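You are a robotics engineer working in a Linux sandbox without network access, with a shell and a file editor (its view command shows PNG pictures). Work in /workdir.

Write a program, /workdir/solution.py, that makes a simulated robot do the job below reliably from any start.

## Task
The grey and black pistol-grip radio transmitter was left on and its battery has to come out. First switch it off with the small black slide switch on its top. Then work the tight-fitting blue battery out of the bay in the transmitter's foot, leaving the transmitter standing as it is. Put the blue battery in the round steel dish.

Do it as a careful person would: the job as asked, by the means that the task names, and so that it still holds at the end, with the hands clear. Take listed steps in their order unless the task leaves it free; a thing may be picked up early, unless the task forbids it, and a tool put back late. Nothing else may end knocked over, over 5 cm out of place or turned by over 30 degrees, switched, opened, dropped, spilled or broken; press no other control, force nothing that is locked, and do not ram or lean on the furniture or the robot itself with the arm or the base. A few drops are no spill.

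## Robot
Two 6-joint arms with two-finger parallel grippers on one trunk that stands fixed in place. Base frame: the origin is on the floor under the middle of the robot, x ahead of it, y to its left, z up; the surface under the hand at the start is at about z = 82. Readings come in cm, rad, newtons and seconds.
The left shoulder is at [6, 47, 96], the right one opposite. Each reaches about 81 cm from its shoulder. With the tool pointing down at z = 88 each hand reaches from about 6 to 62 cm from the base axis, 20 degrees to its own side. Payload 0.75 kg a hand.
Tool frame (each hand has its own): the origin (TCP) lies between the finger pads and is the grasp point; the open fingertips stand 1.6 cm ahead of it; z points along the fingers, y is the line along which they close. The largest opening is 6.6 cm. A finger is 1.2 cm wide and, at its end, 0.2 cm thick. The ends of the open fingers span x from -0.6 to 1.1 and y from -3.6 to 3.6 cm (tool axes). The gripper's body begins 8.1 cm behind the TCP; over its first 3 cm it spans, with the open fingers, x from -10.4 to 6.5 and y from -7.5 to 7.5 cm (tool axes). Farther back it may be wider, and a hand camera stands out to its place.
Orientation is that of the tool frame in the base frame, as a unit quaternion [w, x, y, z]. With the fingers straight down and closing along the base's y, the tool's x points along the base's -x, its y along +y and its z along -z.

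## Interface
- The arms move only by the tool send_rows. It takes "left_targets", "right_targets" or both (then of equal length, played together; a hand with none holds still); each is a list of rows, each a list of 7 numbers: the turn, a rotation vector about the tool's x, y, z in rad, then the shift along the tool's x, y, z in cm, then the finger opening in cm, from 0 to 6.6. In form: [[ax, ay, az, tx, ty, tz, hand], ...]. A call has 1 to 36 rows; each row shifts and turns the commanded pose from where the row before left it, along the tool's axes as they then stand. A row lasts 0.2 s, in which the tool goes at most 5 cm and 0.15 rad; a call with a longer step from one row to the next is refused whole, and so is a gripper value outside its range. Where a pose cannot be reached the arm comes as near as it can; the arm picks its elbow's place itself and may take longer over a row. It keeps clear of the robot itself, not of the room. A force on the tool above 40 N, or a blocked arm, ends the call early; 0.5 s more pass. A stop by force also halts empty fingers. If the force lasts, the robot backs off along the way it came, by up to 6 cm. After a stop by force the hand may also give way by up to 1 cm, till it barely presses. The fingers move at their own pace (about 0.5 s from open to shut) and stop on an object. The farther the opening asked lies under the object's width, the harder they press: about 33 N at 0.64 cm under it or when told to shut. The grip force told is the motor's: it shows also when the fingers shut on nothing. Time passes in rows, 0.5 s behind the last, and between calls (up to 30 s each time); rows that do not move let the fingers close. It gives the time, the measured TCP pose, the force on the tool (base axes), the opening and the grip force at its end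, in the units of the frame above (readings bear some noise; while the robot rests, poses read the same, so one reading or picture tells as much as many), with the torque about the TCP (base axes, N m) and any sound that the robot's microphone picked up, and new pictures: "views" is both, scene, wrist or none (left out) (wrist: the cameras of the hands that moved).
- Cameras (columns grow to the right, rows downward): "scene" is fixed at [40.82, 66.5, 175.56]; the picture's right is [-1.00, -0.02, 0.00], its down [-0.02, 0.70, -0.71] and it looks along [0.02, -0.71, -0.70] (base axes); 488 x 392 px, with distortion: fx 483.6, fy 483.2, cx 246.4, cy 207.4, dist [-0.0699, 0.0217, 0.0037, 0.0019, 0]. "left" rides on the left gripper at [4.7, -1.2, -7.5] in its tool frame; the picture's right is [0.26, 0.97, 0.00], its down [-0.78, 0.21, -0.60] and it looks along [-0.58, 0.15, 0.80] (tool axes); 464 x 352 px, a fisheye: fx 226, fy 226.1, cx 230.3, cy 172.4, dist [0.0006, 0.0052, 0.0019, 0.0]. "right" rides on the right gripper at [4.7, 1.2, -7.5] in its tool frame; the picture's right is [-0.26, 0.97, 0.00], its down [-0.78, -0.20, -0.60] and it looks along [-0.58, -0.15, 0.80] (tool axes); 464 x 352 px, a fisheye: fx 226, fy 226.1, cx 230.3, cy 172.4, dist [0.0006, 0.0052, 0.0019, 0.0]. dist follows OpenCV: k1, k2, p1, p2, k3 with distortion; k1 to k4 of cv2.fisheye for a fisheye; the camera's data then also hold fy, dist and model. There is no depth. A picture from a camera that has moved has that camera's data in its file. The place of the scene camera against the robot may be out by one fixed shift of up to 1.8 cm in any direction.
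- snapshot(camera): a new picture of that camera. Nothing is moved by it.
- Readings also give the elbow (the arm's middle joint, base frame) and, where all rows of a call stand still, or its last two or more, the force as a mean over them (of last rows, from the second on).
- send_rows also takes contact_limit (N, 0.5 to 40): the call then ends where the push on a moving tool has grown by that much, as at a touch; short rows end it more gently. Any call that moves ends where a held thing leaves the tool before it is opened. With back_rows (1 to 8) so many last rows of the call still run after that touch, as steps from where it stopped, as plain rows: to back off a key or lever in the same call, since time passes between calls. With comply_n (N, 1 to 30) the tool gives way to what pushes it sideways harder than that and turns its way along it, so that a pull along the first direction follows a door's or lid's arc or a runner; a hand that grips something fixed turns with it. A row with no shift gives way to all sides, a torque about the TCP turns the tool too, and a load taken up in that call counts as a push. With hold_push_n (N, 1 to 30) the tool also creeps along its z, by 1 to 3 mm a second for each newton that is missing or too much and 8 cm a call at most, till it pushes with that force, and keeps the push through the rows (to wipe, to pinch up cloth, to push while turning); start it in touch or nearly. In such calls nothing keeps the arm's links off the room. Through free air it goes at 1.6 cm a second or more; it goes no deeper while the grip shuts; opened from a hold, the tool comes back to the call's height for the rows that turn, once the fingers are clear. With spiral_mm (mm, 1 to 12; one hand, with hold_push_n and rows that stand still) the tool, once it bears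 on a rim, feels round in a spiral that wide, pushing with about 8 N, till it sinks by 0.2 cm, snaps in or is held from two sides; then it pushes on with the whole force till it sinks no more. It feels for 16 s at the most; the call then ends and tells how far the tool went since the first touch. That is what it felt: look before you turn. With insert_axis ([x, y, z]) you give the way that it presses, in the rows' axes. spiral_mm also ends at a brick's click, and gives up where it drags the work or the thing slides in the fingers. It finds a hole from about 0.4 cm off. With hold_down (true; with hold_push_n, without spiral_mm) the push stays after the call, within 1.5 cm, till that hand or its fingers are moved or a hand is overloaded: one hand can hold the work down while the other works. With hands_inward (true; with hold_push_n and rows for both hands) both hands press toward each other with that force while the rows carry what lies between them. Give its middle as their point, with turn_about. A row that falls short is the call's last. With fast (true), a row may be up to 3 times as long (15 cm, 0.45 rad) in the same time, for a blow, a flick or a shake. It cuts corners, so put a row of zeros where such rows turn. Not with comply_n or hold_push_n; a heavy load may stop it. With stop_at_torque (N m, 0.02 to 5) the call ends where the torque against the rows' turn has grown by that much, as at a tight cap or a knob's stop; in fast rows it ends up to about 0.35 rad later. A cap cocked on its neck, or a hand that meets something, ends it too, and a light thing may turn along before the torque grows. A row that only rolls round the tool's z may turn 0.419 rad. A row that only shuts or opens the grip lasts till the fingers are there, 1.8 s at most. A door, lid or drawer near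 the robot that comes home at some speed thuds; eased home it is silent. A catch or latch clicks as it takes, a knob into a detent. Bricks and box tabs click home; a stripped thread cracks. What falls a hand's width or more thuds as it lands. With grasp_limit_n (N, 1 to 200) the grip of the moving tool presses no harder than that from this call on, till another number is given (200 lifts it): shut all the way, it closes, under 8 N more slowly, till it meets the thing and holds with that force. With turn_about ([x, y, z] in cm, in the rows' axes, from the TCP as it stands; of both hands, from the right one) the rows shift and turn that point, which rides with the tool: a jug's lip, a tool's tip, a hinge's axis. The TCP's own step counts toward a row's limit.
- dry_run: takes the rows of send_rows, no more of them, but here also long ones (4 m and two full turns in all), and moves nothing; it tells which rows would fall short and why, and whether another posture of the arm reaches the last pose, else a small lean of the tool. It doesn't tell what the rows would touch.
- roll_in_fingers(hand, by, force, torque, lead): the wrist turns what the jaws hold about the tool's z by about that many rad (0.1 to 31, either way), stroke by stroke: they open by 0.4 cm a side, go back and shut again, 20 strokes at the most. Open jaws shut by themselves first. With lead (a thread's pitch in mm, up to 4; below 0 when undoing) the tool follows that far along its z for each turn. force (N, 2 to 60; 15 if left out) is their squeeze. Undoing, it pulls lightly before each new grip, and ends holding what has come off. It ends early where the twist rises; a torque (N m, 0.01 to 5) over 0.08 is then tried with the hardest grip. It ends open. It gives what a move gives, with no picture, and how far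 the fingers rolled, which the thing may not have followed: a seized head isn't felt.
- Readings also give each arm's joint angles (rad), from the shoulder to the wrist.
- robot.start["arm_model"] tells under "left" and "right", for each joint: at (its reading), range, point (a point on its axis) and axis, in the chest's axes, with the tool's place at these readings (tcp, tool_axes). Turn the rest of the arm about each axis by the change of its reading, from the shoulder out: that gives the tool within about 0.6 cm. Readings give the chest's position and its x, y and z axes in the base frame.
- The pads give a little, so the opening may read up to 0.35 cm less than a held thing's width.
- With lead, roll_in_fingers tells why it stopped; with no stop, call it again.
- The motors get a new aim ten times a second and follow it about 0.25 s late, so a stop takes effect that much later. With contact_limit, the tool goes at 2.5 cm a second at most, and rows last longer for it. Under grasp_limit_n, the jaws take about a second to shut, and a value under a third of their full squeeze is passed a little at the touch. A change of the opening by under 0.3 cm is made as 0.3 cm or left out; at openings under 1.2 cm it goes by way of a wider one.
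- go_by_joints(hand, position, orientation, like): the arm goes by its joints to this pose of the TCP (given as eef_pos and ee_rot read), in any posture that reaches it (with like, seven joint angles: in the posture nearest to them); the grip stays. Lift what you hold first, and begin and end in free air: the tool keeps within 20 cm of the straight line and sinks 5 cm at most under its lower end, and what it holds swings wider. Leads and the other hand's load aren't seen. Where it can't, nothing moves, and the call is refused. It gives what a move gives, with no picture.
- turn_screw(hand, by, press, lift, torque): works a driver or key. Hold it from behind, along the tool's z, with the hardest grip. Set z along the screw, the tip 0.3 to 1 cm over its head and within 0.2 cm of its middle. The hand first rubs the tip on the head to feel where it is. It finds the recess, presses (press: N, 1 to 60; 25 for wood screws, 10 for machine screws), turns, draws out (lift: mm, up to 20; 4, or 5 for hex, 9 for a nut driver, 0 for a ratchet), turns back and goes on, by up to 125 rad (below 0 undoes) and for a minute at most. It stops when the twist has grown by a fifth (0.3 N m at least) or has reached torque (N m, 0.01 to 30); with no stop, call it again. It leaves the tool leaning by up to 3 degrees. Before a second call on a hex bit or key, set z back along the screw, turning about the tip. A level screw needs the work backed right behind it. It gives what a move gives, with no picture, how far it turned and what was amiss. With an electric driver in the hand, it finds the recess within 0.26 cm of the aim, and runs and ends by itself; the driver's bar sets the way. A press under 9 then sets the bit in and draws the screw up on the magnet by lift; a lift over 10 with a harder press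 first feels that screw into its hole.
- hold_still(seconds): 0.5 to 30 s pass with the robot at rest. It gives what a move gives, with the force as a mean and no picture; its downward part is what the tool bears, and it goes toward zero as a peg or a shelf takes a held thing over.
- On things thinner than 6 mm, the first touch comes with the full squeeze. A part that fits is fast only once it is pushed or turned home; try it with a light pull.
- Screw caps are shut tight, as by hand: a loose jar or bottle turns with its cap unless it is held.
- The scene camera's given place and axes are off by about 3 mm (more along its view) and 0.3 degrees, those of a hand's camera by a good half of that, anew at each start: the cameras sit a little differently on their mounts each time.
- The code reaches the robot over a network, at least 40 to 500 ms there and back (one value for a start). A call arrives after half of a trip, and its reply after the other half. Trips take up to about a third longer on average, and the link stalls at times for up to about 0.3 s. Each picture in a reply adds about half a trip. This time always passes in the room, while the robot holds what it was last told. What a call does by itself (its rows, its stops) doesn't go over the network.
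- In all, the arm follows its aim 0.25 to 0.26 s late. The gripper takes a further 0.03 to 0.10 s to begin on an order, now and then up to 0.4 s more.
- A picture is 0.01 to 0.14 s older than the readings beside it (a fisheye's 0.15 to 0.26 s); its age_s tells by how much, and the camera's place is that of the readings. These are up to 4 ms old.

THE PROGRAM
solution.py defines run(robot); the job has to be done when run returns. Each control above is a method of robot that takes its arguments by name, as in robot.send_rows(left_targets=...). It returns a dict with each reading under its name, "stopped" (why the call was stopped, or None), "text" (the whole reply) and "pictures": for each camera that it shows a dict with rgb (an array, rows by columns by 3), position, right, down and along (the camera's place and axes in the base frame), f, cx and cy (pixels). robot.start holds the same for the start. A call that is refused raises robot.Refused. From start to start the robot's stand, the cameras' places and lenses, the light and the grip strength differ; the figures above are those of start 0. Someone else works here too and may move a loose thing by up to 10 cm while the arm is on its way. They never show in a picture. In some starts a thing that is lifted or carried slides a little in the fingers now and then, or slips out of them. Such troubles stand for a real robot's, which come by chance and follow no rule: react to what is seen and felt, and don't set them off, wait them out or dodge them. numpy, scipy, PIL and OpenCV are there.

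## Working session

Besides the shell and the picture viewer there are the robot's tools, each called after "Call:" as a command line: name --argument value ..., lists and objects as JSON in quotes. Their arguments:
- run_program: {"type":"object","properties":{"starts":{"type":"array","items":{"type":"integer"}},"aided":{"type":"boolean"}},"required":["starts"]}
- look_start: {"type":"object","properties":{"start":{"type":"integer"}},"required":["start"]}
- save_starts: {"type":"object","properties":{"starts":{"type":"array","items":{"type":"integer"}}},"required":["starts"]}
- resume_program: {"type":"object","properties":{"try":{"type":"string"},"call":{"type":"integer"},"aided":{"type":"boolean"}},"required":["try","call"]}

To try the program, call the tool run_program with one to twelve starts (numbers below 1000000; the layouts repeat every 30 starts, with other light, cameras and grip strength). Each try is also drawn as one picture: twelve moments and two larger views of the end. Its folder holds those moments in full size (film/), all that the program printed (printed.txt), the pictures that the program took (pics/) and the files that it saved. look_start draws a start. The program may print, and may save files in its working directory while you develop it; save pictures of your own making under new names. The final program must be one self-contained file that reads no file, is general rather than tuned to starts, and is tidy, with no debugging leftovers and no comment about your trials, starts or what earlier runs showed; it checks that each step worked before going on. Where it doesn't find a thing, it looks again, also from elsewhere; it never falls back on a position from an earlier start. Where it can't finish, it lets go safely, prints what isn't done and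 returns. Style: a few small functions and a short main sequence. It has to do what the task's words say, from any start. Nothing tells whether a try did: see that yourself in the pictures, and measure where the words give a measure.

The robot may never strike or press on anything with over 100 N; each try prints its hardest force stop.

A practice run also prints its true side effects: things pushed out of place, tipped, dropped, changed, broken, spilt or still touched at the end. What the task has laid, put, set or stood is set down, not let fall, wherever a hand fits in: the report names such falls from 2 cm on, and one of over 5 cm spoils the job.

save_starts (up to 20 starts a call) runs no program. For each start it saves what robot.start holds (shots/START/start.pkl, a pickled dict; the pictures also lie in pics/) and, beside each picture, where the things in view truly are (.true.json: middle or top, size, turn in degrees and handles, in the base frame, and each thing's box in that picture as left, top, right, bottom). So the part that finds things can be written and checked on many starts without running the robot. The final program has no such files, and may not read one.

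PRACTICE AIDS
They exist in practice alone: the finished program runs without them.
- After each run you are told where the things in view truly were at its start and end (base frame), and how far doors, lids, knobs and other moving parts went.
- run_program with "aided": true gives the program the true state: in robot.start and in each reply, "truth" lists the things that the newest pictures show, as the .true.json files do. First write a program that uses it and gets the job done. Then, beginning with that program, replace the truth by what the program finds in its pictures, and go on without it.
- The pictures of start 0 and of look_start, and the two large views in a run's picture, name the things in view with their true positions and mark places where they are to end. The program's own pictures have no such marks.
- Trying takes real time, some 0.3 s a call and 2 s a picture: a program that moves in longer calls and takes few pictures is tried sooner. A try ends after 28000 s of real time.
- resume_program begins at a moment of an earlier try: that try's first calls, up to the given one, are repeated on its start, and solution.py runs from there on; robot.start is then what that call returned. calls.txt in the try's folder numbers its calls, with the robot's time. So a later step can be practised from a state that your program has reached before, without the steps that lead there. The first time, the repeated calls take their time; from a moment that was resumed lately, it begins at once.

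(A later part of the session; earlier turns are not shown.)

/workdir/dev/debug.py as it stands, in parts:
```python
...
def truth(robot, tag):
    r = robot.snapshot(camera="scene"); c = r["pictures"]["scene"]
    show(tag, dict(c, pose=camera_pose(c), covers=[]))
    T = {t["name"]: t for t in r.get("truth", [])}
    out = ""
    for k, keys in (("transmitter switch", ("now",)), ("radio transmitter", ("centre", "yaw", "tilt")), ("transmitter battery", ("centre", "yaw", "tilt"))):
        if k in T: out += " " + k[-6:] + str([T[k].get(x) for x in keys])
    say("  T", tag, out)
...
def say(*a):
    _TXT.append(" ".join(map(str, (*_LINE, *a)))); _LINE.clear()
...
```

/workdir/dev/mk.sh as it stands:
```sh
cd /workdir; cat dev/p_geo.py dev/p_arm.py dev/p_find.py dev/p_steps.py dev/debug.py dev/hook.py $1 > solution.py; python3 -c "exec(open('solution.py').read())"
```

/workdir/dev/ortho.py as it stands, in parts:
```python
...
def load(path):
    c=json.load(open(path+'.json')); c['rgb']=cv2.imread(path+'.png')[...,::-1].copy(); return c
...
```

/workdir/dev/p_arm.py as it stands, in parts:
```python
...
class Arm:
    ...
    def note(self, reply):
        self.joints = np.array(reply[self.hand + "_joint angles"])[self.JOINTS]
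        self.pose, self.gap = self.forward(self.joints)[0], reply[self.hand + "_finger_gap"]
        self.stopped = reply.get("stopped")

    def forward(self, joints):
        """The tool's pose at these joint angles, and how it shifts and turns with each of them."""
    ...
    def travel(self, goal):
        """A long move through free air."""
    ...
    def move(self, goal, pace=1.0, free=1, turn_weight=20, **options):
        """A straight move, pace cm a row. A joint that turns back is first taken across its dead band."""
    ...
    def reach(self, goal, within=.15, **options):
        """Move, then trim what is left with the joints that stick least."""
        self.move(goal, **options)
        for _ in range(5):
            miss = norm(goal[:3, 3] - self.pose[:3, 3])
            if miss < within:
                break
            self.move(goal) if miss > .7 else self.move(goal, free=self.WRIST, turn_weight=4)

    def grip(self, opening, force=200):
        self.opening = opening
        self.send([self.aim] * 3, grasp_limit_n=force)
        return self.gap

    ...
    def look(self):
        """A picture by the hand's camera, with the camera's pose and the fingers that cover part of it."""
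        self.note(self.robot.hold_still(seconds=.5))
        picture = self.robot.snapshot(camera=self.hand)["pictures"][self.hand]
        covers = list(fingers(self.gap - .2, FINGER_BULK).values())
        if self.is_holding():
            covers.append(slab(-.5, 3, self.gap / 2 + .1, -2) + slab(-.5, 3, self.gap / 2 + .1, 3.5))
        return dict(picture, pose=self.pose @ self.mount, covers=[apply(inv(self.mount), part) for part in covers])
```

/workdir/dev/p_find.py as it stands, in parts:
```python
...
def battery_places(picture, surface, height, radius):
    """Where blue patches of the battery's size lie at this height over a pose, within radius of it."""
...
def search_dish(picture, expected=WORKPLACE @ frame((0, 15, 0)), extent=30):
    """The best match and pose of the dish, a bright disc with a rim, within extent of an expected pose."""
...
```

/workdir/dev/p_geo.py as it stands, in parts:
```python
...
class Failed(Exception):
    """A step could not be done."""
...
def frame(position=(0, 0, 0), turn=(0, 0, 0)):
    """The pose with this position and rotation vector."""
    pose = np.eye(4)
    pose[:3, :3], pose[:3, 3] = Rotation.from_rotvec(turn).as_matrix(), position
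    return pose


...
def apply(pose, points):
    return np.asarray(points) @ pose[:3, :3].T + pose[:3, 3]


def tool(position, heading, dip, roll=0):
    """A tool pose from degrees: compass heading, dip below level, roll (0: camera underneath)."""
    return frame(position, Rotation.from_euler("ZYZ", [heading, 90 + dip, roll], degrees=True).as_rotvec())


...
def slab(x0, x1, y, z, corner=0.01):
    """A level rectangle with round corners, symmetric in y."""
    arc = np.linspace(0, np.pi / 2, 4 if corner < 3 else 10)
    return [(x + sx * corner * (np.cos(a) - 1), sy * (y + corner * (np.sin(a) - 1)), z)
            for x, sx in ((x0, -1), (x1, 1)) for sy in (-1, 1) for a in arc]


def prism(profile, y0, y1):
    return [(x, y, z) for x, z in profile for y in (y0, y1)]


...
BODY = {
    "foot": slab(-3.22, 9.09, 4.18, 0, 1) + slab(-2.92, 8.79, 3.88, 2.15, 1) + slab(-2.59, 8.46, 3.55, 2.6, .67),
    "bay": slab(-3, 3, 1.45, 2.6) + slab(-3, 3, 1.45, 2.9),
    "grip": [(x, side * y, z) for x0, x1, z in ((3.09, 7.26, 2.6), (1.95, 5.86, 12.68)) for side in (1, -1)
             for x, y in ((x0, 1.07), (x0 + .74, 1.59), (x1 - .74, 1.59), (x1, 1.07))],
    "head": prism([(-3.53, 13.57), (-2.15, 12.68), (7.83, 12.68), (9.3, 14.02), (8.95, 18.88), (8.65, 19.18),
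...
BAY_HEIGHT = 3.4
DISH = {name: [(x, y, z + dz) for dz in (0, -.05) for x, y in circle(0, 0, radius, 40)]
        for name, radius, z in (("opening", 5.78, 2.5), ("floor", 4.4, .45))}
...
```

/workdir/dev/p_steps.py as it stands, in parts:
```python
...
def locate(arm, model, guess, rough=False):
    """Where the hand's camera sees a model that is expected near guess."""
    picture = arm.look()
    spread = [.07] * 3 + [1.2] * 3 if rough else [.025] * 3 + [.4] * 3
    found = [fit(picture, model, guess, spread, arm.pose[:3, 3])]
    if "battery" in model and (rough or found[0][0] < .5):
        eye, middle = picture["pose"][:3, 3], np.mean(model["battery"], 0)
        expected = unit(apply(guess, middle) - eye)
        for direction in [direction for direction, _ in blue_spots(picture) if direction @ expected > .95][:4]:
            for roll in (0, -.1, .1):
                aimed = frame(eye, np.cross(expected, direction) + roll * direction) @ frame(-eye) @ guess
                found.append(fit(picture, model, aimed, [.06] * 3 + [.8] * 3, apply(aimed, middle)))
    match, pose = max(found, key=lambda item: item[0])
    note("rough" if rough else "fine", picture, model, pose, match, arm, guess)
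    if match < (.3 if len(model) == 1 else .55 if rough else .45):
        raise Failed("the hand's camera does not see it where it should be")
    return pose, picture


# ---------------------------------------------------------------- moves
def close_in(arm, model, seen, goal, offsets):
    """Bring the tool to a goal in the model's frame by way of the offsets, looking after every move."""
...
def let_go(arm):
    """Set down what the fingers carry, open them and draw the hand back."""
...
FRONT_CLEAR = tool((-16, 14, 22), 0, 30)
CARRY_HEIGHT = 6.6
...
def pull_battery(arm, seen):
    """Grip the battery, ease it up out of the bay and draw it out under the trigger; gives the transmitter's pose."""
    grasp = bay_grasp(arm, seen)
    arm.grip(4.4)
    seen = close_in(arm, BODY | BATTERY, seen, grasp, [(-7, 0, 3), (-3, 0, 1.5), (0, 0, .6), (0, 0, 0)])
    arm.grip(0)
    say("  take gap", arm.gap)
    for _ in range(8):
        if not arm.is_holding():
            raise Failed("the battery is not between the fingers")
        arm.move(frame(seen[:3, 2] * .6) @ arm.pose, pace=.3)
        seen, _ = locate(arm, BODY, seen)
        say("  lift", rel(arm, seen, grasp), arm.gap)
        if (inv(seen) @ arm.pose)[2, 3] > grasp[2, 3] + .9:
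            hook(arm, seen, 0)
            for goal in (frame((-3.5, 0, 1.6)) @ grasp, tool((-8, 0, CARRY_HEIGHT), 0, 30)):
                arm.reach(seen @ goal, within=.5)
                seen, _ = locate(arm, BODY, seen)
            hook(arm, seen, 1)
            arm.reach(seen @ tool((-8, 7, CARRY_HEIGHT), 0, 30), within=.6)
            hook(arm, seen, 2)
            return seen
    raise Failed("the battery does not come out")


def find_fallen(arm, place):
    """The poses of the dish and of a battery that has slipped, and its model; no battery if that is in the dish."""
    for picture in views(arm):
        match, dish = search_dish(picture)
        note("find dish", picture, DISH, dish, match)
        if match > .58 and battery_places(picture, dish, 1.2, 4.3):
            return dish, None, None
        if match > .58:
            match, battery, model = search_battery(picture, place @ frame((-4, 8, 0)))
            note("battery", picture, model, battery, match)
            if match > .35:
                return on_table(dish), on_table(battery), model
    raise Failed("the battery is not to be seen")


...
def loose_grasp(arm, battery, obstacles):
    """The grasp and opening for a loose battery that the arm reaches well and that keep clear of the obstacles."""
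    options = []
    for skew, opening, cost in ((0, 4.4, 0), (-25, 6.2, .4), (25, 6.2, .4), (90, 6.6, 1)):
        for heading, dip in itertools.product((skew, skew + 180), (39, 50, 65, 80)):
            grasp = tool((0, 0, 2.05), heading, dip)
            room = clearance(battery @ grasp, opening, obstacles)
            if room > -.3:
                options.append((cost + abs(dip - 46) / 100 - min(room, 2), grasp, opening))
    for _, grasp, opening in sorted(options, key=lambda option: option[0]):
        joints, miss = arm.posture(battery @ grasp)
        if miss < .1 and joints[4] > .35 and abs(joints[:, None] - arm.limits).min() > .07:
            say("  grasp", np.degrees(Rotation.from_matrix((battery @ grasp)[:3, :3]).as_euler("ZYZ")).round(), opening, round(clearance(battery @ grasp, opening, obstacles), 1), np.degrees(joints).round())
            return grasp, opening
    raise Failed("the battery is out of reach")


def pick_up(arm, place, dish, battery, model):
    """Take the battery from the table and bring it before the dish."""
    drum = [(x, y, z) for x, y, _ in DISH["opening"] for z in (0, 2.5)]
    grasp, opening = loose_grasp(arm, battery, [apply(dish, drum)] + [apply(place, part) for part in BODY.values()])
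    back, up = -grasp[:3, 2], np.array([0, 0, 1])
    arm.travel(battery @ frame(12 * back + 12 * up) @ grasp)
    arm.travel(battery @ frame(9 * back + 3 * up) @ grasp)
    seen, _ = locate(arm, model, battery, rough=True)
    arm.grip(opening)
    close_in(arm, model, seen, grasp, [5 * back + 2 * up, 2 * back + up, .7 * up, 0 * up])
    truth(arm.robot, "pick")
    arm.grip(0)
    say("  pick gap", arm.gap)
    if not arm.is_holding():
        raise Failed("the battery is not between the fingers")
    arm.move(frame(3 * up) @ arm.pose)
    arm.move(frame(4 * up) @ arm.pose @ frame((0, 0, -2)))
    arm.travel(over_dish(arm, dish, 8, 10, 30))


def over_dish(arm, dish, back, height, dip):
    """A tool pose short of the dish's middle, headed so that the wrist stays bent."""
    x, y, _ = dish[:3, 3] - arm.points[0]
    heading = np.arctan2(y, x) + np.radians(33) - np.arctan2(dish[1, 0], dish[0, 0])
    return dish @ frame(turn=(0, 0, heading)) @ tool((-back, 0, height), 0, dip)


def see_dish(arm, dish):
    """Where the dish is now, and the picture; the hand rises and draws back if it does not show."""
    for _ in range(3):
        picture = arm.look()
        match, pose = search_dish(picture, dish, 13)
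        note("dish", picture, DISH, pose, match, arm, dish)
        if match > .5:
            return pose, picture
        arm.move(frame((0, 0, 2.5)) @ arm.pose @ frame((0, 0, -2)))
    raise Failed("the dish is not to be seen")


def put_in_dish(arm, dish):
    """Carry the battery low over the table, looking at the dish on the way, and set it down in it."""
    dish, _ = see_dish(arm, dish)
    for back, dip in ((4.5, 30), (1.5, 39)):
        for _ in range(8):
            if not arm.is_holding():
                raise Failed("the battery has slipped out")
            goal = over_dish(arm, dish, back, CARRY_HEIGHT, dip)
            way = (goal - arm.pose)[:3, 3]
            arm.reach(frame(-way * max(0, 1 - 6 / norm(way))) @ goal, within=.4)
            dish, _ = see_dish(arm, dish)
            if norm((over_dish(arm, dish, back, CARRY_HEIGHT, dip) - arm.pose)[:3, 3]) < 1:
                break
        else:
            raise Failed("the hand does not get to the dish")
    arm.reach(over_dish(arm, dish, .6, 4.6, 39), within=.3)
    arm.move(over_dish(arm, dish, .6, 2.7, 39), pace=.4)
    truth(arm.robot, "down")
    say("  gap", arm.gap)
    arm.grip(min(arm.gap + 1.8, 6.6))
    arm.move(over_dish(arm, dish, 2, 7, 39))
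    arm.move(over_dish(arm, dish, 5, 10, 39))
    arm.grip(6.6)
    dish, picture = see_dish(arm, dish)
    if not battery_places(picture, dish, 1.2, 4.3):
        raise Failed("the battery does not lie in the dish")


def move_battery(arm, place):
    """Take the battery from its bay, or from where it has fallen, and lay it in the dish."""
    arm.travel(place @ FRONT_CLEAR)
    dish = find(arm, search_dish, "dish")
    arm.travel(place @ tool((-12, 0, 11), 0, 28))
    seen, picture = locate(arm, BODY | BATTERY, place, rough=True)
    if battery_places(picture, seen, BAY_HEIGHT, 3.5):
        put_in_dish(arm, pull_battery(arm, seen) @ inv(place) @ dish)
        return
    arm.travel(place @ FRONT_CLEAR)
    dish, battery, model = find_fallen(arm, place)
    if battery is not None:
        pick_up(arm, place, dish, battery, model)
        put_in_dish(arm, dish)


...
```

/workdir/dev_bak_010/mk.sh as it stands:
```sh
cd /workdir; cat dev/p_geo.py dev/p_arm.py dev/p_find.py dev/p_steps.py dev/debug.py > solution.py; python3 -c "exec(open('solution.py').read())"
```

View /workdir/dev/c.png

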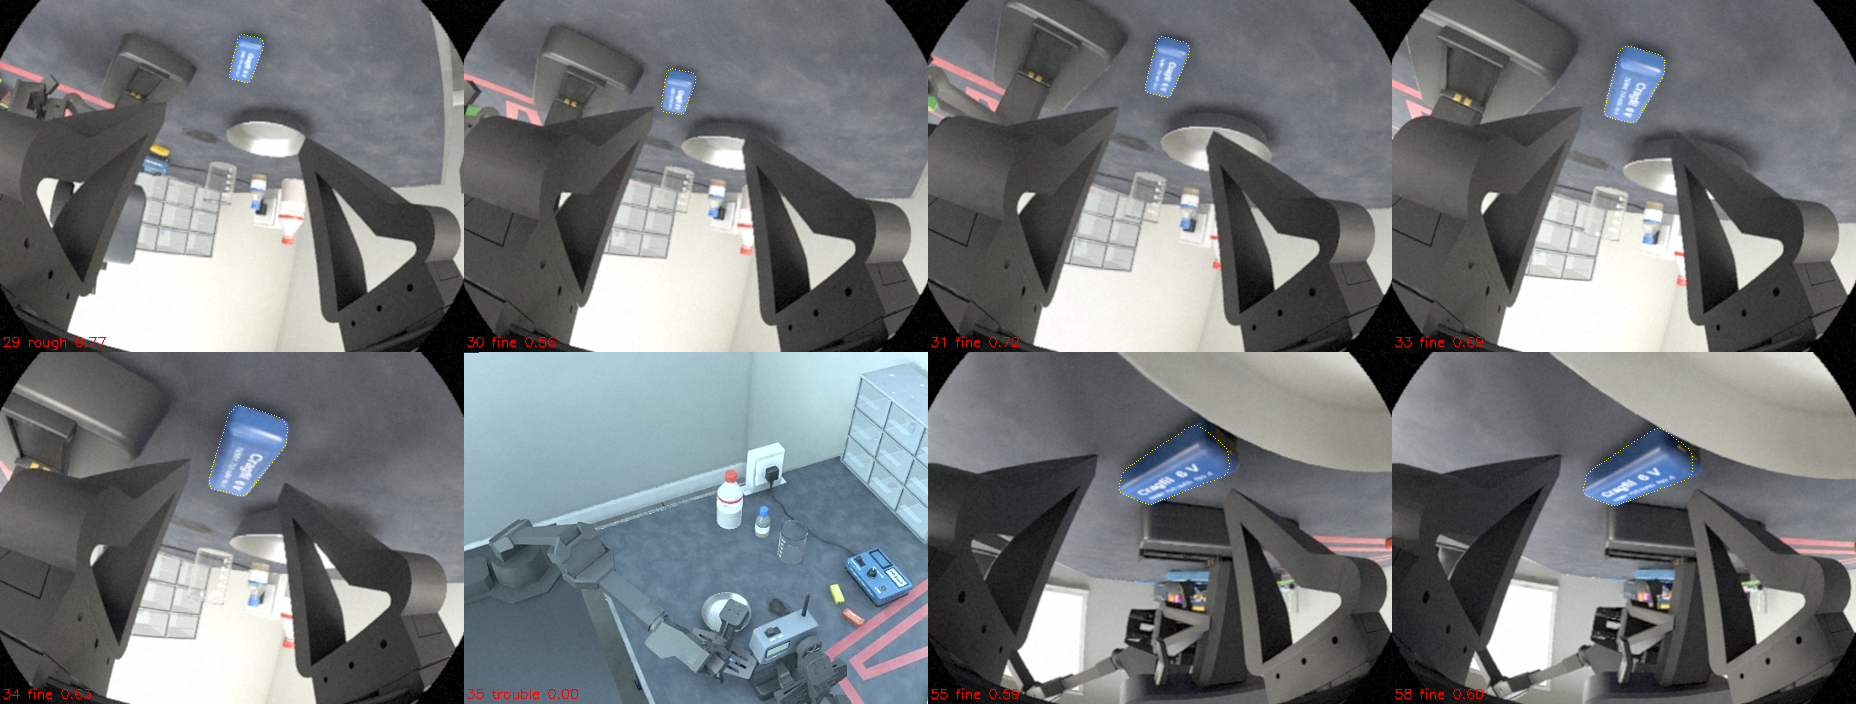

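```bash
cd /workdir && cat runs/012_start24/detail.txt | cut -c1-260; cat dev/pick.py dev/calls.py; ls runs | tail -20
```

```text
0:f0.77 1:r0.77/1.5 2:f0.76/0.3   at [-0.16 -0.01 -0.23] [-1.  0.  1.]
3:f0.70/0.2   at [-0.14  0.09 -0.05] [-0.  0. -0.]
4:f0.57/0.3   at [-0.23  0.17 -0.03] [-0. -1.  0.]
5:r0.72/0.3 6:f0.66/0.2   at [-0.02 -0.17  0.06] [ 1.  1. -0.]
7:f0.66/0.2   at [-0.22 -0.34  0.05] [1. 0. 0.]
8:f0.62/0.1 9:f0.63/0.1   at [-0.15 -0.09 -0.05] [-0.  1.  0.]
10:f0.65/0.1   at [-0.04 -0.03  0.  ] [ 0. -0. -0.]
  pinch gap 3.57 True
11:f0.66/0.2   knob -0.5
12:f0.85 13:r0.74/1.5   skew 0
14:f0.74/0.5   at [-0.17  0.37 -0.51] [-0. -1.  1.]
15:f0.65/0.3   at [ 0.23  0.29 -0.14] [-0.  0.  0.]
16:f0.60/0.2 17:f0.60/0.0   at [ 0.06  0.03 -0.  ] [ 0. -0.  0.]
18:f0.63/0.1   at [ 0.14  0.03 -0.09] [ 0.  1. -0.]
  take gap 1.97
19:f0.54/0.1   lift [ 0.24 -0.04  0.09] [0. 2. 0.] 1.97
20:f0.55/0.1   lift [ 0.28 -0.01  0.26] [0. 3. 0.] 1.97
21:f0.61/0.4   lift [0.49 0.09 1.41] [0. 3. 0.] 1.97
22:f0.81/0.7 23:f0.82/0.1   T trouble  switch[0.0] mitter[[49.8, -5.0, 95.1], 0.0, 0] attery[[39.1, 0.8, 82.7], 32.0, 0]
25:f0.86 26:r0.69/1.4 27:f0.86 28:b0.74   grasp [ 32. 140.   0.] 4.4 3.1 [ 67.  57.  48. -39.  85. 107.]
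29:r0.77/1.0 30:f0.56/4.5 31:f0.72/0.7   at [-0.66  0.18  0.3 ] [ 0. -0.  1.]
32:f0.69/0.2 33:f0.69/0.1   at [0.01 0.14 0.09] [ 0. -0.  0.]
34:f0.63/0.1   at [0.24 0.08 0.03] [-0.  1. -1.]
  T trouble  switch[0.0] mitter[[50.1, -5.3, 95.1], 1.0, 0] attery[[44.0, 2.2, 82.7], 32.0, 0]
36:f0.84 37:r0.71/1.6 38:f0.85 39:b0.78   grasp [-122.  140.    0.] 6.2 0.7 [ 37.  54.  55.  42.  73. -99.]
40:r0.55/1.1 41:f0.59/0.3   at [-0.57  0.06  0.09] [ 1. -1.  1.]
42:f0.58/0.2   at [-0.19  0.2  -0.23] [-0.  1.  1.]
43:f0.52/0.3   at [-0.13  0.19 -0.1 ] [-2.  1.  1.]
44:f0.46/0.3   at [0.29 0.09 0.05] [ 1.  1. -3.]
  T pick  switch[0.0] mitter[[50.5, -5.8, 95.1], 1.0, 0] attery[[44.0, 2.2, 82.7], 32.0, 0]
  pick gap 1.97
  T trouble  switch[-0.0] mitter[[50.5, -5.8, 95.1], 1.0, 0] attery[[44.7, 3.4, 90.3], 60.0, 1]
47:f0.86 48:r0.72/1.4 49:f0.86 50:b0.79   grasp [-96. 140.   0.] 6.2 1.2 [ 38.  43.  75.  47.  49. -87.]
51:r0.58/1.4 52:f0.65/0.2   at [-0.15 -0.    0.11] [ 1. -0.  1.]
53:f0.64/0.2   at [-0.02  0.28 -0.03] [1. 0. 0.]
54:f0.58/0.2   at [-0.15  0.06 -0.09] [-1.  1.  0.]
55:f0.59/0.1 56:f0.61/0.3 57:f0.59/0.1 58:f0.60/0.1   at [0.01 0.09 0.2 ] [-2.  3.  0.]
  T pick  switch[0.0] mitter[[50.4, -5.8, 95.1], 2.0, 0] attery[[45.1, 2.9, 82.7], 59.0, 0]
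  T trouble  switch[0.0] mitter[[50.4, -5.8, 95.1], 2.0, 0] attery[[44.4, 2.8, 82.7], 74.0, 0]
61:f0.85 62:r0.71/1.4 63:f0.85 64:b0.76   grasp [-108.  140.   -0.] 4.4 1.1 [ 37.  47.  69.  45.  58. -93.]
65:r0.64/1.7 66:f0.64/0.3   at [-0.07  0.06  0.04] [ 0. -1.  1.]
67:f0.62/0.2   at [-0.13  0.14 -0.17] [ 1. -0.  0.]
68:f0.56/0.1   at [ 0.03  0.19 -0.11] [1. 0. 1.]
69:f0.52/0.0   at [-0.18  0.23  0.03] [-0.  2.  0.]
  T pick  switch[0.0] mitter[[50.4, -5.8, 95.1], 2.0, 0] attery[[44.4, 2.8, 82.7], 74.0, 0]
  pick gap 1.97
  T trouble  switch[0.0] mitter[[50.4, -5.8, 95.1], 2.0, 0] attery[[44.6, 4.2, 90.5], 76.0, 2]

import sys,pickle,cv2,numpy as np
# usage: pick.py run cols scale idx...
d='/workdir/runs/'+sys.argv[1]; src=open(d+'/solution.py').read(); cols=int(sys.argv[2]); sc=float(sys.argv[3]); idx=[int(x) for x in sys.argv[4:]]
exec(src); LOG,C=pickle.load(open(d+'/log.pkl','rb'))
if not idx: print([(i,l[0],round(l[4],2)) for i,l in enumerate(LOG)]); sys.exit()
ims=[cv2.resize(_draw(LOG[i][1],LOG[i][2],LOG[i][3],'%d %s %.2f'%(i,LOG[i][0],LOG[i][4])),None,fx=sc,fy=sc,interpolation=cv2.INTER_CUBIC) for i in idx]
ims+=[ims[0]*0]*(-len(ims)%cols)
cv2.imwrite('/workdir/dev/c.png',np.vstack([np.hstack(ims[i:i+cols]) for i in range(0,len(ims),cols)]))
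import sys,pickle
d='/workdir/runs/'+sys.argv[1]; a,b=int(sys.argv[2]),int(sys.argv[3]); h=sys.argv[4] if len(sys.argv)>4 else 'left'
exec(open(d+'/solution.py').read()); LOG,C=pickle.load(open(d+'/log.pkl','rb'))
np.set_printoptions(precision=1)
for i,(n,kw,rp,k) in enumerate(C):
    if a<=i+1<=b and n in('send_rows','go_by_joints'):
        rows=np.array(kw.get(h+'_targets',[[0]*7]))
        print(i+1,'im',k,n[:4],len(rows),rows[:,3:6].sum(0),'q',np.degrees(np.delete(rp[h+'_joint angles'],2)),np.array(rp[h+'_eef_pos']),'F',np.array(rp[h+'_ft_force']),rp[h+'_finger_gap'],'STOP' if rp['stopped'] else '', 'SHORT' if 'short' in rp['text'] else '')
010_start4
010_start5
010_start6
011_start13
011_start14
011_start15
011_start16
011_start17
011_start18
011_start19
011_start3
011_start4
011_start9
012_start18
012_start20
012_start21
012_start22
012_start23
012_start24
012_start25
```

```bash
cd /workdir && cat > dev/t27.py <<'E'
import sys,pickle,glob,re,numpy as np
R=[];F=[]
for d in sorted(glob.glob('runs/01[012]_start*')):
    try: t=open(d+'/detail.txt').read()
    except: continue
    R+=[(float(m),d[5:]) for m in re.findall(r':r\d\.\d\d/([\d.]+)',t)]
    F+=[(float(m),d[5:]) for m in re.findall(r':f\d\.\d\d/([\d.]+)',t)]
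print(sorted(R)[-10:],len(R));print(sorted(F)[-12:],len(F))
E
python3 dev/t27.py; python3 dev/calls.py 012_start24 118 140; grep -n "STOP" runs/012_start24/printed.txt
```

```text
[(2.6, '012_start21'), (2.7, '012_start21'), (2.7, '012_start21'), (2.8, '012_start21'), (2.8, '012_start21'), (3.0, '011_start14'), (3.0, '011_start14'), (3.1, '011_start9'), (3.8, '010_start6'), (3.9, '011_start9')] 97
[(0.6, '011_start3'), (0.6, '011_start9'), (0.6, '012_start21'), (0.7, '011_start14'), (0.7, '011_start3'), (0.7, '012_start24'), (0.7, '012_start24'), (0.8, '010_start5'), (0.8, '011_start9'), (0.8, '011_start9'), (1.0, '011_start9'), (4.5, '012_start24')] 503
120 im 32 send 5 [1.2 0.1 5.8] q [ 62.7  54.2  47.5 -39.4  82.7 105.4] [43.1  2.5 87.1] F [ 2.  -4.7  5.8] 4.37  
121 im 32 send 1 [0.7 0.3 0.6] q [ 62.5  54.7  48.  -38.7  82.4 105.6] [43.   2.7 86.2] F [ 2.3 -5.6  4.7] 4.37  
124 im 33 send 1 [-0.7 -0.4 -0.3] q [ 62.5  55.1  47.2 -39.1  83.2 104.9] [43.1  2.8 86.3] F [-13.3  26.1   0.8] 4.37  
127 im 34 send 3 [ 0.3 -0.2  2.3] q [ 61.7  57.3  45.8 -39.5  82.4 105.2] [44.  3. 85.] F [-12.5  11.3   9.5] 4.24  
128 im 34 send 1 [-0.7  0.  -0.5] q [ 61.6  56.7  46.9 -39.4  81.3 105.9] [44.1  2.9 84.9] F [  4.3 -21.7   5.9] 4.26  
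129 im 34 send 1 [-0.   0.2  0.6] q [ 60.9  56.2  47.  -37.   80.7 104.4] [44.1  3.  84.8] F [  3.5 -20.7   7.6] 4.28  
130 im 34 send 1 [-0.1  0.2  0.5] q [ 59.3  56.2  47.5 -35.4  80.3 103.2] [44.9  3.9 84.3] F [  6.4 -12.    1.9] 4.37  
131 im 34 send 2 [1.4 0.1 0.5] q [ 60.5  57.4  47.4 -39.8  81.5 106.1] [44.9  4.1 84.1] F [-10.4  23.6   6.2] 4.35  
132 im 34 send 1 [-0.4 -0.6 -2.2] q [ 60.8  57.6  46.1 -39.   82.1 105.1] [44.6  3.6 84.4] F [-6.9 21.9 -0.1] 4.33  
135 im 35 send 1 [1.6 0.2 1.8] q [ 61.3  57.9  45.9 -40.5  82.  106.1] [44.6  3.3 84.5] F [-6.1 14.  15.4] 4.16  
136 im 35 send 1 [0.8 0.2 0.5] q [ 61.2  57.9  45.9 -40.5  81.8 106. ] [44.6  3.3 84.5] F [-8.7 16.5 20.7] 4.12  
137 im 35 send 1 [0.7 0.1 0.4] q [ 61.1  57.9  45.6 -40.   82.  105. ] [44.6  3.3 84.5] F [ 2.4 -7.7  2.3] 4.26 STOP 
139 im 36 send 3 [-0. -0.  0.] q [ 61.   57.9  45.6 -40.   82.3 105.1] [44.6  3.5 84.5] F [ 0.8 -3.1  1.8] 6.51  
140 im 36 send 6 [-0.2 -0.  -9. ] q [ 66.5  56.2  35.3 -39.6  94.8 101.7] [40.1  0.6 91.7] F [-10.   24.7  -3.1] 6.57  
2:  STOP 137 send_rows stopped in row 1 (left hand): the force on the tool passed its limit at 40 N (the readings are from after the stop); the commanded pose is now the measured one
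5:  STOP 179 send_rows stopped in row 26 (left hand): the force on the tool changed by as much as was asked; the commanded pose now lies on the row's line, as far along as the tool got
6:  STOP 239 send_rows stopped in row 1 (left hand): the force on the tool passed its limit at 50 N (the readings are from after the stop); the commanded pose is now the measured one
9:  STOP 282 send_rows stopped in row 26 (left hand): the force on the tool changed by as much as was asked; the commanded pose now lies on the row's line, as far along as the tool got
```

```bash
cd /workdir && cat > dev/t28.py <<'E'
import sys,pickle,glob,re,numpy as np
exec(open('dev/p_geo.py').read())
np.set_printoptions(precision=1,suppress=True,linewidth=200)
for d in sys.argv[1:]:
    LOG,C=pickle.load(open(d+'/log.pkl','rb'))
    for h in ('left','right'):
        cmd=None;out=[]
        for i,(n,kw,rp,k) in enumerate(C):
            if n=='go_by_joints' and kw['hand']==h:
                cmd=frame(kw['position'],Rotation.from_quat(np.roll(kw['orientation'],-1)).as_rotvec())
            elif n=='send_rows' and h+'_targets' in kw and cmd is not None:
                for r in kw[h+'_targets']: cmd=cmd@frame(r[3:6],r[:3])
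            else: continue
            if rp['stopped']:
                cmd=frame(rp[h+'_eef_pos'],Rotation.from_quat(np.roll(rp[h+'_ee_rot'],-1)).as_rotvec()); out.append((i+1,np.array([99,99,99.])));continue
            out.append((i+1,cmd[:3,3]-rp[h+'_eef_pos']))
        z=np.array([o[1] for o in out if o[1][0]<90])
        print(d[5:],h,'min',z.min(0),'max',z.max(0))
        if 'start24' in d and h=='left': print([(a,b.round(1).tolist()) for a,b in out if 124<a<138 or 225<a<240])
E
python3 dev/t28.py runs/011_start{3,9,14,17} runs/012_start{20,21,24}
```

```text
011_start3 left min [-0.6 -0.4 -0.1] max [0.5 0.5 4.8]
011_start3 right min [-0.4 -0.2  0.2] max [0.4 0.4 3. ]
011_start9 left min [-0.6 -0.7  0.1] max [0.4 0.5 5.7]
011_start9 right min [-0.4 -0.1  0.1] max [0.4 0.3 3. ]
011_start14 left min [-0.6 -0.4 -0.1] max [0.4 0.5 4.1]
011_start14 right min [-0.4 -0.2  0.1] max [0.3 0.4 2.8]
011_start17 left min [-0.6 -0.5 -0. ] max [0.4 0.5 4. ]
011_start17 right min [-0.3 -0.2  0.1] max [0.4 0.3 2.6]
012_start20 left min [-0.4 -0.6 -0.1] max [0.5 0.4 4. ]
012_start20 right min [-0.6 -0.2  0.1] max [0.5 0.3 2.3]
012_start21 left min [-0.5 -0.7 -0.3] max [0.5 0.4 3.5]
012_start21 right min [-0.6 -0.2  0.1] max [0.2 0.4 2.9]
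012_start24 left min [-1.  -1.2 -3.9] max [1.1 1.8 4. ]
[(127, [0.8, 0.1, 0.4]), (128, [1.0, 0.3, 1.3]), (129, [1.1, 0.6, 0.9]), (130, [0.5, 0.0, 1.1]), (131, [-0.2, -0.6, -0.0]), (132, [-0.5, -1.2, 1.7]), (135, [-0.7, -0.9, -0.8]), (136, [-1.0, -1.0, -1.7]), (137, [99.0, 99.0, 99.0]), (226, [-0.5, 1.7, -2.9]), (227, [-0.5, 1.8, -3.1]), (230, [-0.4, 1.8, -3.2]), (231, [-0.3, 1.7, -3.4]), (232, [-0.2, 1.7, -3.5]), (233, [-0.2, 1.7, -3.7]), (234, [-0.1, 1.7, -3.8]), (235, [-0.0, 1.7, -3.9]), (239, [99.0, 99.0, 99.0])]
012_start24 right min [-0.7 -0.2  0.1] max [0.3 0.6 2.6]
```

```bash
cd /workdir && cp -r dev dev_bak_012 && python3 - <<'E'
import re
def sub(path, old, new):
    s=open(path).read(); assert s.count(old)==1,(path,old,s.count(old)); open(path,'w').write(s.replace(old,new))
sub('dev/p_arm.py','''            miss = norm(goal[:3, 3] - self.pose[:3, 3])
            if miss < within:
''','''            lag = (self.forward(self.aim)[0] - self.pose)[:3, 3]
            if lag[2] < -1.2 or norm(lag[:2]) > 1.6:
                raise Failed("the hand has met something")
            miss = norm(goal[:3, 3] - self.pose[:3, 3])
            if miss < within:
''')
sub('dev/p_arm.py','''            covers.append(slab(-.5, 3, self.gap / 2 + .1, -2) + slab(-.5, 3, self.gap / 2 + .1, 3.5))
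''','''            covers.append(prism([(-.5, -2), (3, -2), (3, 0), (2, 3.9), (-.5, 3.9)], -self.gap / 2, self.gap / 2))
''')
sub('dev/p_steps.py','''    match, pose = max(found, key=lambda item: item[0])
    note("rough" if rough else "fine", picture, model, pose, match, arm, guess)
    if match < (.3 if len(model) == 1 else .55 if rough else .45):
        raise Failed("the hand's camera does not see it where it should be")
''','''    match, pose = max(found, key=lambda item: item[0])
    note("rough" if rough else "fine", picture, model, pose, match, arm, guess)
    if match < (.3 if len(model) == 1 else .55 if rough else .45):
        raise Failed("the hand's camera does not see it where it should be")
    if norm((pose - guess)[:3, 3]) > (7 if rough else 2.2):
        raise Failed("it has moved")
''')
sub('dev/p_steps.py','''            grasp = tool((0, 0, 2.05), heading, dip)''','''            grasp = tool((0, 0, 2.2), heading, dip)''')
sub('dev/p_steps.py','''    seen, _ = locate(arm, model, battery, rough=True)
    arm.grip(opening)
''','''    seen, _ = locate(arm, model, battery, rough=True)
    if norm((seen - battery)[:3, 3]) > 4:
        raise Failed("the battery has moved")
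    arm.grip(opening)
''')
sub('dev/p_steps.py','''    arm.move(frame(4 * up) @ arm.pose @ frame((0, 0, -2)))
    arm.travel(over_dish(arm, dish, 8, 10, 30))
''','''    arm.move(frame(4 * up) @ arm.pose @ frame((0, 0, -2)))
    for dip in (55, 30):
        arm.move(over_dish(arm, dish, 8, 10, dip))
''')
sub('dev/p_steps.py','''    for _ in range(3):
        picture = arm.look()
        match, pose = search_dish(picture, dish, 13)
        note("dish", picture, DISH, pose, match, arm, dish)
        if match > .5:
            return pose, picture
        arm.move(frame((0, 0, 2.5)) @ arm.pose @ frame((0, 0, -2)))
''','''    for up, back in ((2.5, 1), (1, 5), (3, 2), (0, 0)):
        picture = arm.look()
        match, pose = search_dish(picture, dish, 13)
        note("dish", picture, DISH, pose, match, arm, dish)
        if match > .5:
            return pose, picture
        arm.move(frame((0, 0, up)) @ arm.pose @ frame((0, 0, -back)))
''')
sub('dev/p_steps.py','''            dish, _ = see_dish(arm, dish)
            if norm((over_dish(arm, dish, back, CARRY_HEIGHT, dip) - arm.pose)[:3, 3]) < 1:
                break
''','''            before, (dish, _) = dish, see_dish(arm, dish)
            if norm(way) < 6 and norm((dish - before)[:3, 3]) < 1:
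                break
''')
E
sed -n '/^def put_in_dish/,/^def move_battery/p' dev/p_steps.py; cat runs/012_start21/detail.txt | cut -c1-230 | tail -32
```

```text
def put_in_dish(arm, dish):
    """Carry the battery low over the table, looking at the dish on the way, and set it down in it."""
    dish, _ = see_dish(arm, dish)
    for back, dip in ((4.5, 30), (1.5, 39)):
        for _ in range(8):
            if not arm.is_holding():
                raise Failed("the battery has slipped out")
            goal = over_dish(arm, dish, back, CARRY_HEIGHT, dip)
            way = (goal - arm.pose)[:3, 3]
            arm.reach(frame(-way * max(0, 1 - 6 / norm(way))) @ goal, within=.4)
            before, (dish, _) = dish, see_dish(arm, dish)
            if norm(way) < 6 and norm((dish - before)[:3, 3]) < 1:
                break
        else:
            raise Failed("the hand does not get to the dish")
    arm.reach(over_dish(arm, dish, .6, 4.6, 39), within=.3)
    arm.move(over_dish(arm, dish, .6, 2.7, 39), pace=.4)
    truth(arm.robot, "down")
    say("  gap", arm.gap)
    arm.grip(min(arm.gap + 1.8, 6.6))
    arm.move(over_dish(arm, dish, 2, 7, 39))
    arm.move(over_dish(arm, dish, 5, 10, 39))
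    arm.grip(6.6)
    dish, picture = see_dish(arm, dish)
    if not battery_places(picture, dish, 1.2, 4.3):
        raise Failed("the battery does not lie in the dish")


def move_battery(arm, place):
0:f0.77 1:r0.76/2.2 2:f0.75/0.5   at [-0.3   0.31  0.04] [-0.  0.  0.]
3:f0.70/0.4   at [0.11 0.26 0.34] [-0. -0.  0.]
4:f0.58/0.3 5:f0.57/0.1   at [ 0.1  -0.12  0.01] [ 1. -1.  0.]
6:r0.72/2.8 7:f0.67/0.4   at [ 0.01  0.07 -0.54] [-0.  0. -1.]
8:f0.64/0.4   at [ 0.14  0.1  -0.2 ] [-0.  0. -0.]
9:f0.63/0.1   at [ 0.   -0.06 -0.09] [ 0. -0. -0.]
10:f0.67/0.1   at [ 0.06 -0.02  0.01] [ 0.  0. -0.]
  pinch gap 3.57 True
11:f0.64/0.3   knob -0.6
12:f0.86 13:r0.73/2.6   skew 0
14:f0.74/0.2   at [0.32 0.08 0.01] [ 0. -0. -0.]
15:f0.65/0.3   at [-0.1  -0.12  0.  ] [-1. -1.  0.]
16:f0.61/0.3 17:f0.63/0.1   at [0.05 0.11 0.06] [-0. -1. -0.]
18:f0.56/0.2   at [-0.13 -0.03  0.02] [0. 2. 0.]
  take gap 1.99
19:f0.67/0.5   lift [ 0.25 -0.    0.41] [0. 2. 1.] 1.99
20:f0.66/0.1   lift [ 0.22 -0.01  0.78] [0. 2. 0.] 1.99
21:f0.65/0.1   lift [ 0.2  -0.05  1.55] [0. 1. 0.] 1.99
22:f0.73/0.3 23:f0.78/0.2   T trouble  switch[0.0] mitter[[50.0, 0.1, 95.1], 1.0, 0] attery[[46.7, 11.1, 82.7], -1.0, 0]
25:f0.86 26:r0.68/2.7 27:f0.86 28:b0.73   grasp [-91. 155.  -0.] 6.6 -0.3 [ 32.  38.  80.  27.  52. -73.]
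29:r0.43/1.5 30:f0.41/0.3   at [0.18 0.15 0.33] [-1.  4. -1.]
31:f0.33/0.2   at [ 0.15 -0.12  0.  ] [-1.  5. -1.]
32:f0.00/0.6   T trouble  switch[0.0] mitter[[50.0, 0.1, 95.1], 1.0, 0] attery[[46.7, 11.1, 82.7], -1.0, 0]
34:f0.86 35:r0.67/2.7 36:f0.86 37:b0.73   grasp [ 90. 170.  -0.] 6.6 -0.2 [ 43.  53.  49.  -7.  86. 133.]
38:r0.76/0.6 39:f0.74/0.2   at [ 0.06  0.16 -0.36] [ 0. -1. -0.]
40:f0.74/0.2   at [0.16 0.03 0.08] [ 0. -0. -0.]
41:f0.73/0.1   at [0.22 0.16 0.01] [-0.  0. -0.]
42:f0.74/0.1   at [-0.1  -0.    0.01] [-2.  2. -0.]
  T pick  switch[0.0] mitter[[50.0, 0.1, 95.1], 1.0, 0] attery[[46.7, 11.1, 82.7], -1.0, 0]
  pick gap 5.19
44:d0.52/13.9 45:d0.85/13.2 46:d0.53/3.2 47:d0.14/10.6 48:d0.68/1.4 49:d0.00/0.4 50:d0.63/0.5 51:d0.24/2.5 52:d0.63/0.3 53:d0.54/3.0 54:d0.00/0.9 55:d0.76/3.1 56:d0.73/0.4 57:d0.00/1.0 58:d0.00/2.1 59:d0.00/1.5   T trouble  switch
61:f0.83 62:r0.68/2.8 63:f0.85
```

```bash
cd /workdir && python3 - <<'E'
def sub(path, old, new):
    s=open(path).read(); assert s.count(old)==1,(path,old,s.count(old)); open(path,'w').write(s.replace(old,new))
sub('dev/p_steps.py','''            for goal in (frame((-3.5, 0, 1.6)) @ grasp, tool((-8, 0, CARRY_HEIGHT), 0, 30)):
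                arm.reach(seen @ goal, within=.5)
                seen, _ = locate(arm, BODY, seen)
''','''            arm.move(seen @ frame((-3.5, 0, 1.6)) @ grasp)
            arm.reach(seen @ tool((-8, 0, CARRY_HEIGHT), 0, 30), within=.5)
            seen, _ = locate(arm, BODY, seen)
''')
sub('dev/p_steps.py','''def find_fallen(arm, place):''','''def drag_clear(arm, seen, spot):
    """Draw a battery that leans on the front of the foot away from it, and lay it on the table."""
    grasp = tool((-5.3, apply(inv(seen), spot)[1], 3.9), 0, 30)
    seen = close_in(arm, BODY, seen, grasp, [(-3, 0, 2), (0, 0, 0)])
    arm.grip(0, force=12)
    say("  drag gap", arm.gap)
    arm.move(seen @ frame((-4, 0, .3)) @ grasp)
    let_go(arm)
    truth(arm.robot, "dragged")


def find_fallen(arm, place):''')
sub('dev/p_steps.py','''    arm.travel(place @ FRONT_CLEAR)
    dish, battery, model = find_fallen(arm, place)
''','''    for spot in battery_places(picture, seen @ frame((-6, 0, 0)), BAY_HEIGHT, 2.8)[:1]:
        drag_clear(arm, seen, spot)
    arm.travel(place @ FRONT_CLEAR)
    dish, battery, model = find_fallen(arm, place)
''')
E
sed -i 's/if match < (.3 if len(model) == 1 else .55 if rough else .45):/if match < (.3 if len(model) == 1 else .55 if rough else .45):/' dev/p_steps.py
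cat > dev/drops.py <<'E'
_DROPS = {
 20: (1, (-9, 2, 7, -10, 55), (-8, 2, 7, -75, 55)),
 21: (2, (-4, 10, 6.6, 0, 30), (-1.5, 11.3, 6.6, 0, 30)),
 23: (0, (-4.3, 0, 6.2, 0, 25)),
 24: (2, (-8, 7, 7, 0, 30, -80)),
 26: (0, (-2.5, 0, 6.0, 0, 25)),
 27: (0, (-3.4, 0, 6.2, 0, 25)),
 28: (0, (-5.5, 0, 6.4, 0, 27)),
 30: (1,),
 31: (2, (-4, 12.3, 6.6, 0, 30)),
 33: (2, (-5, 9.5, 6.6, 0, 30)),
}
E
sh dev/mk.sh dev/drops.py
```

```text
(no output)
```

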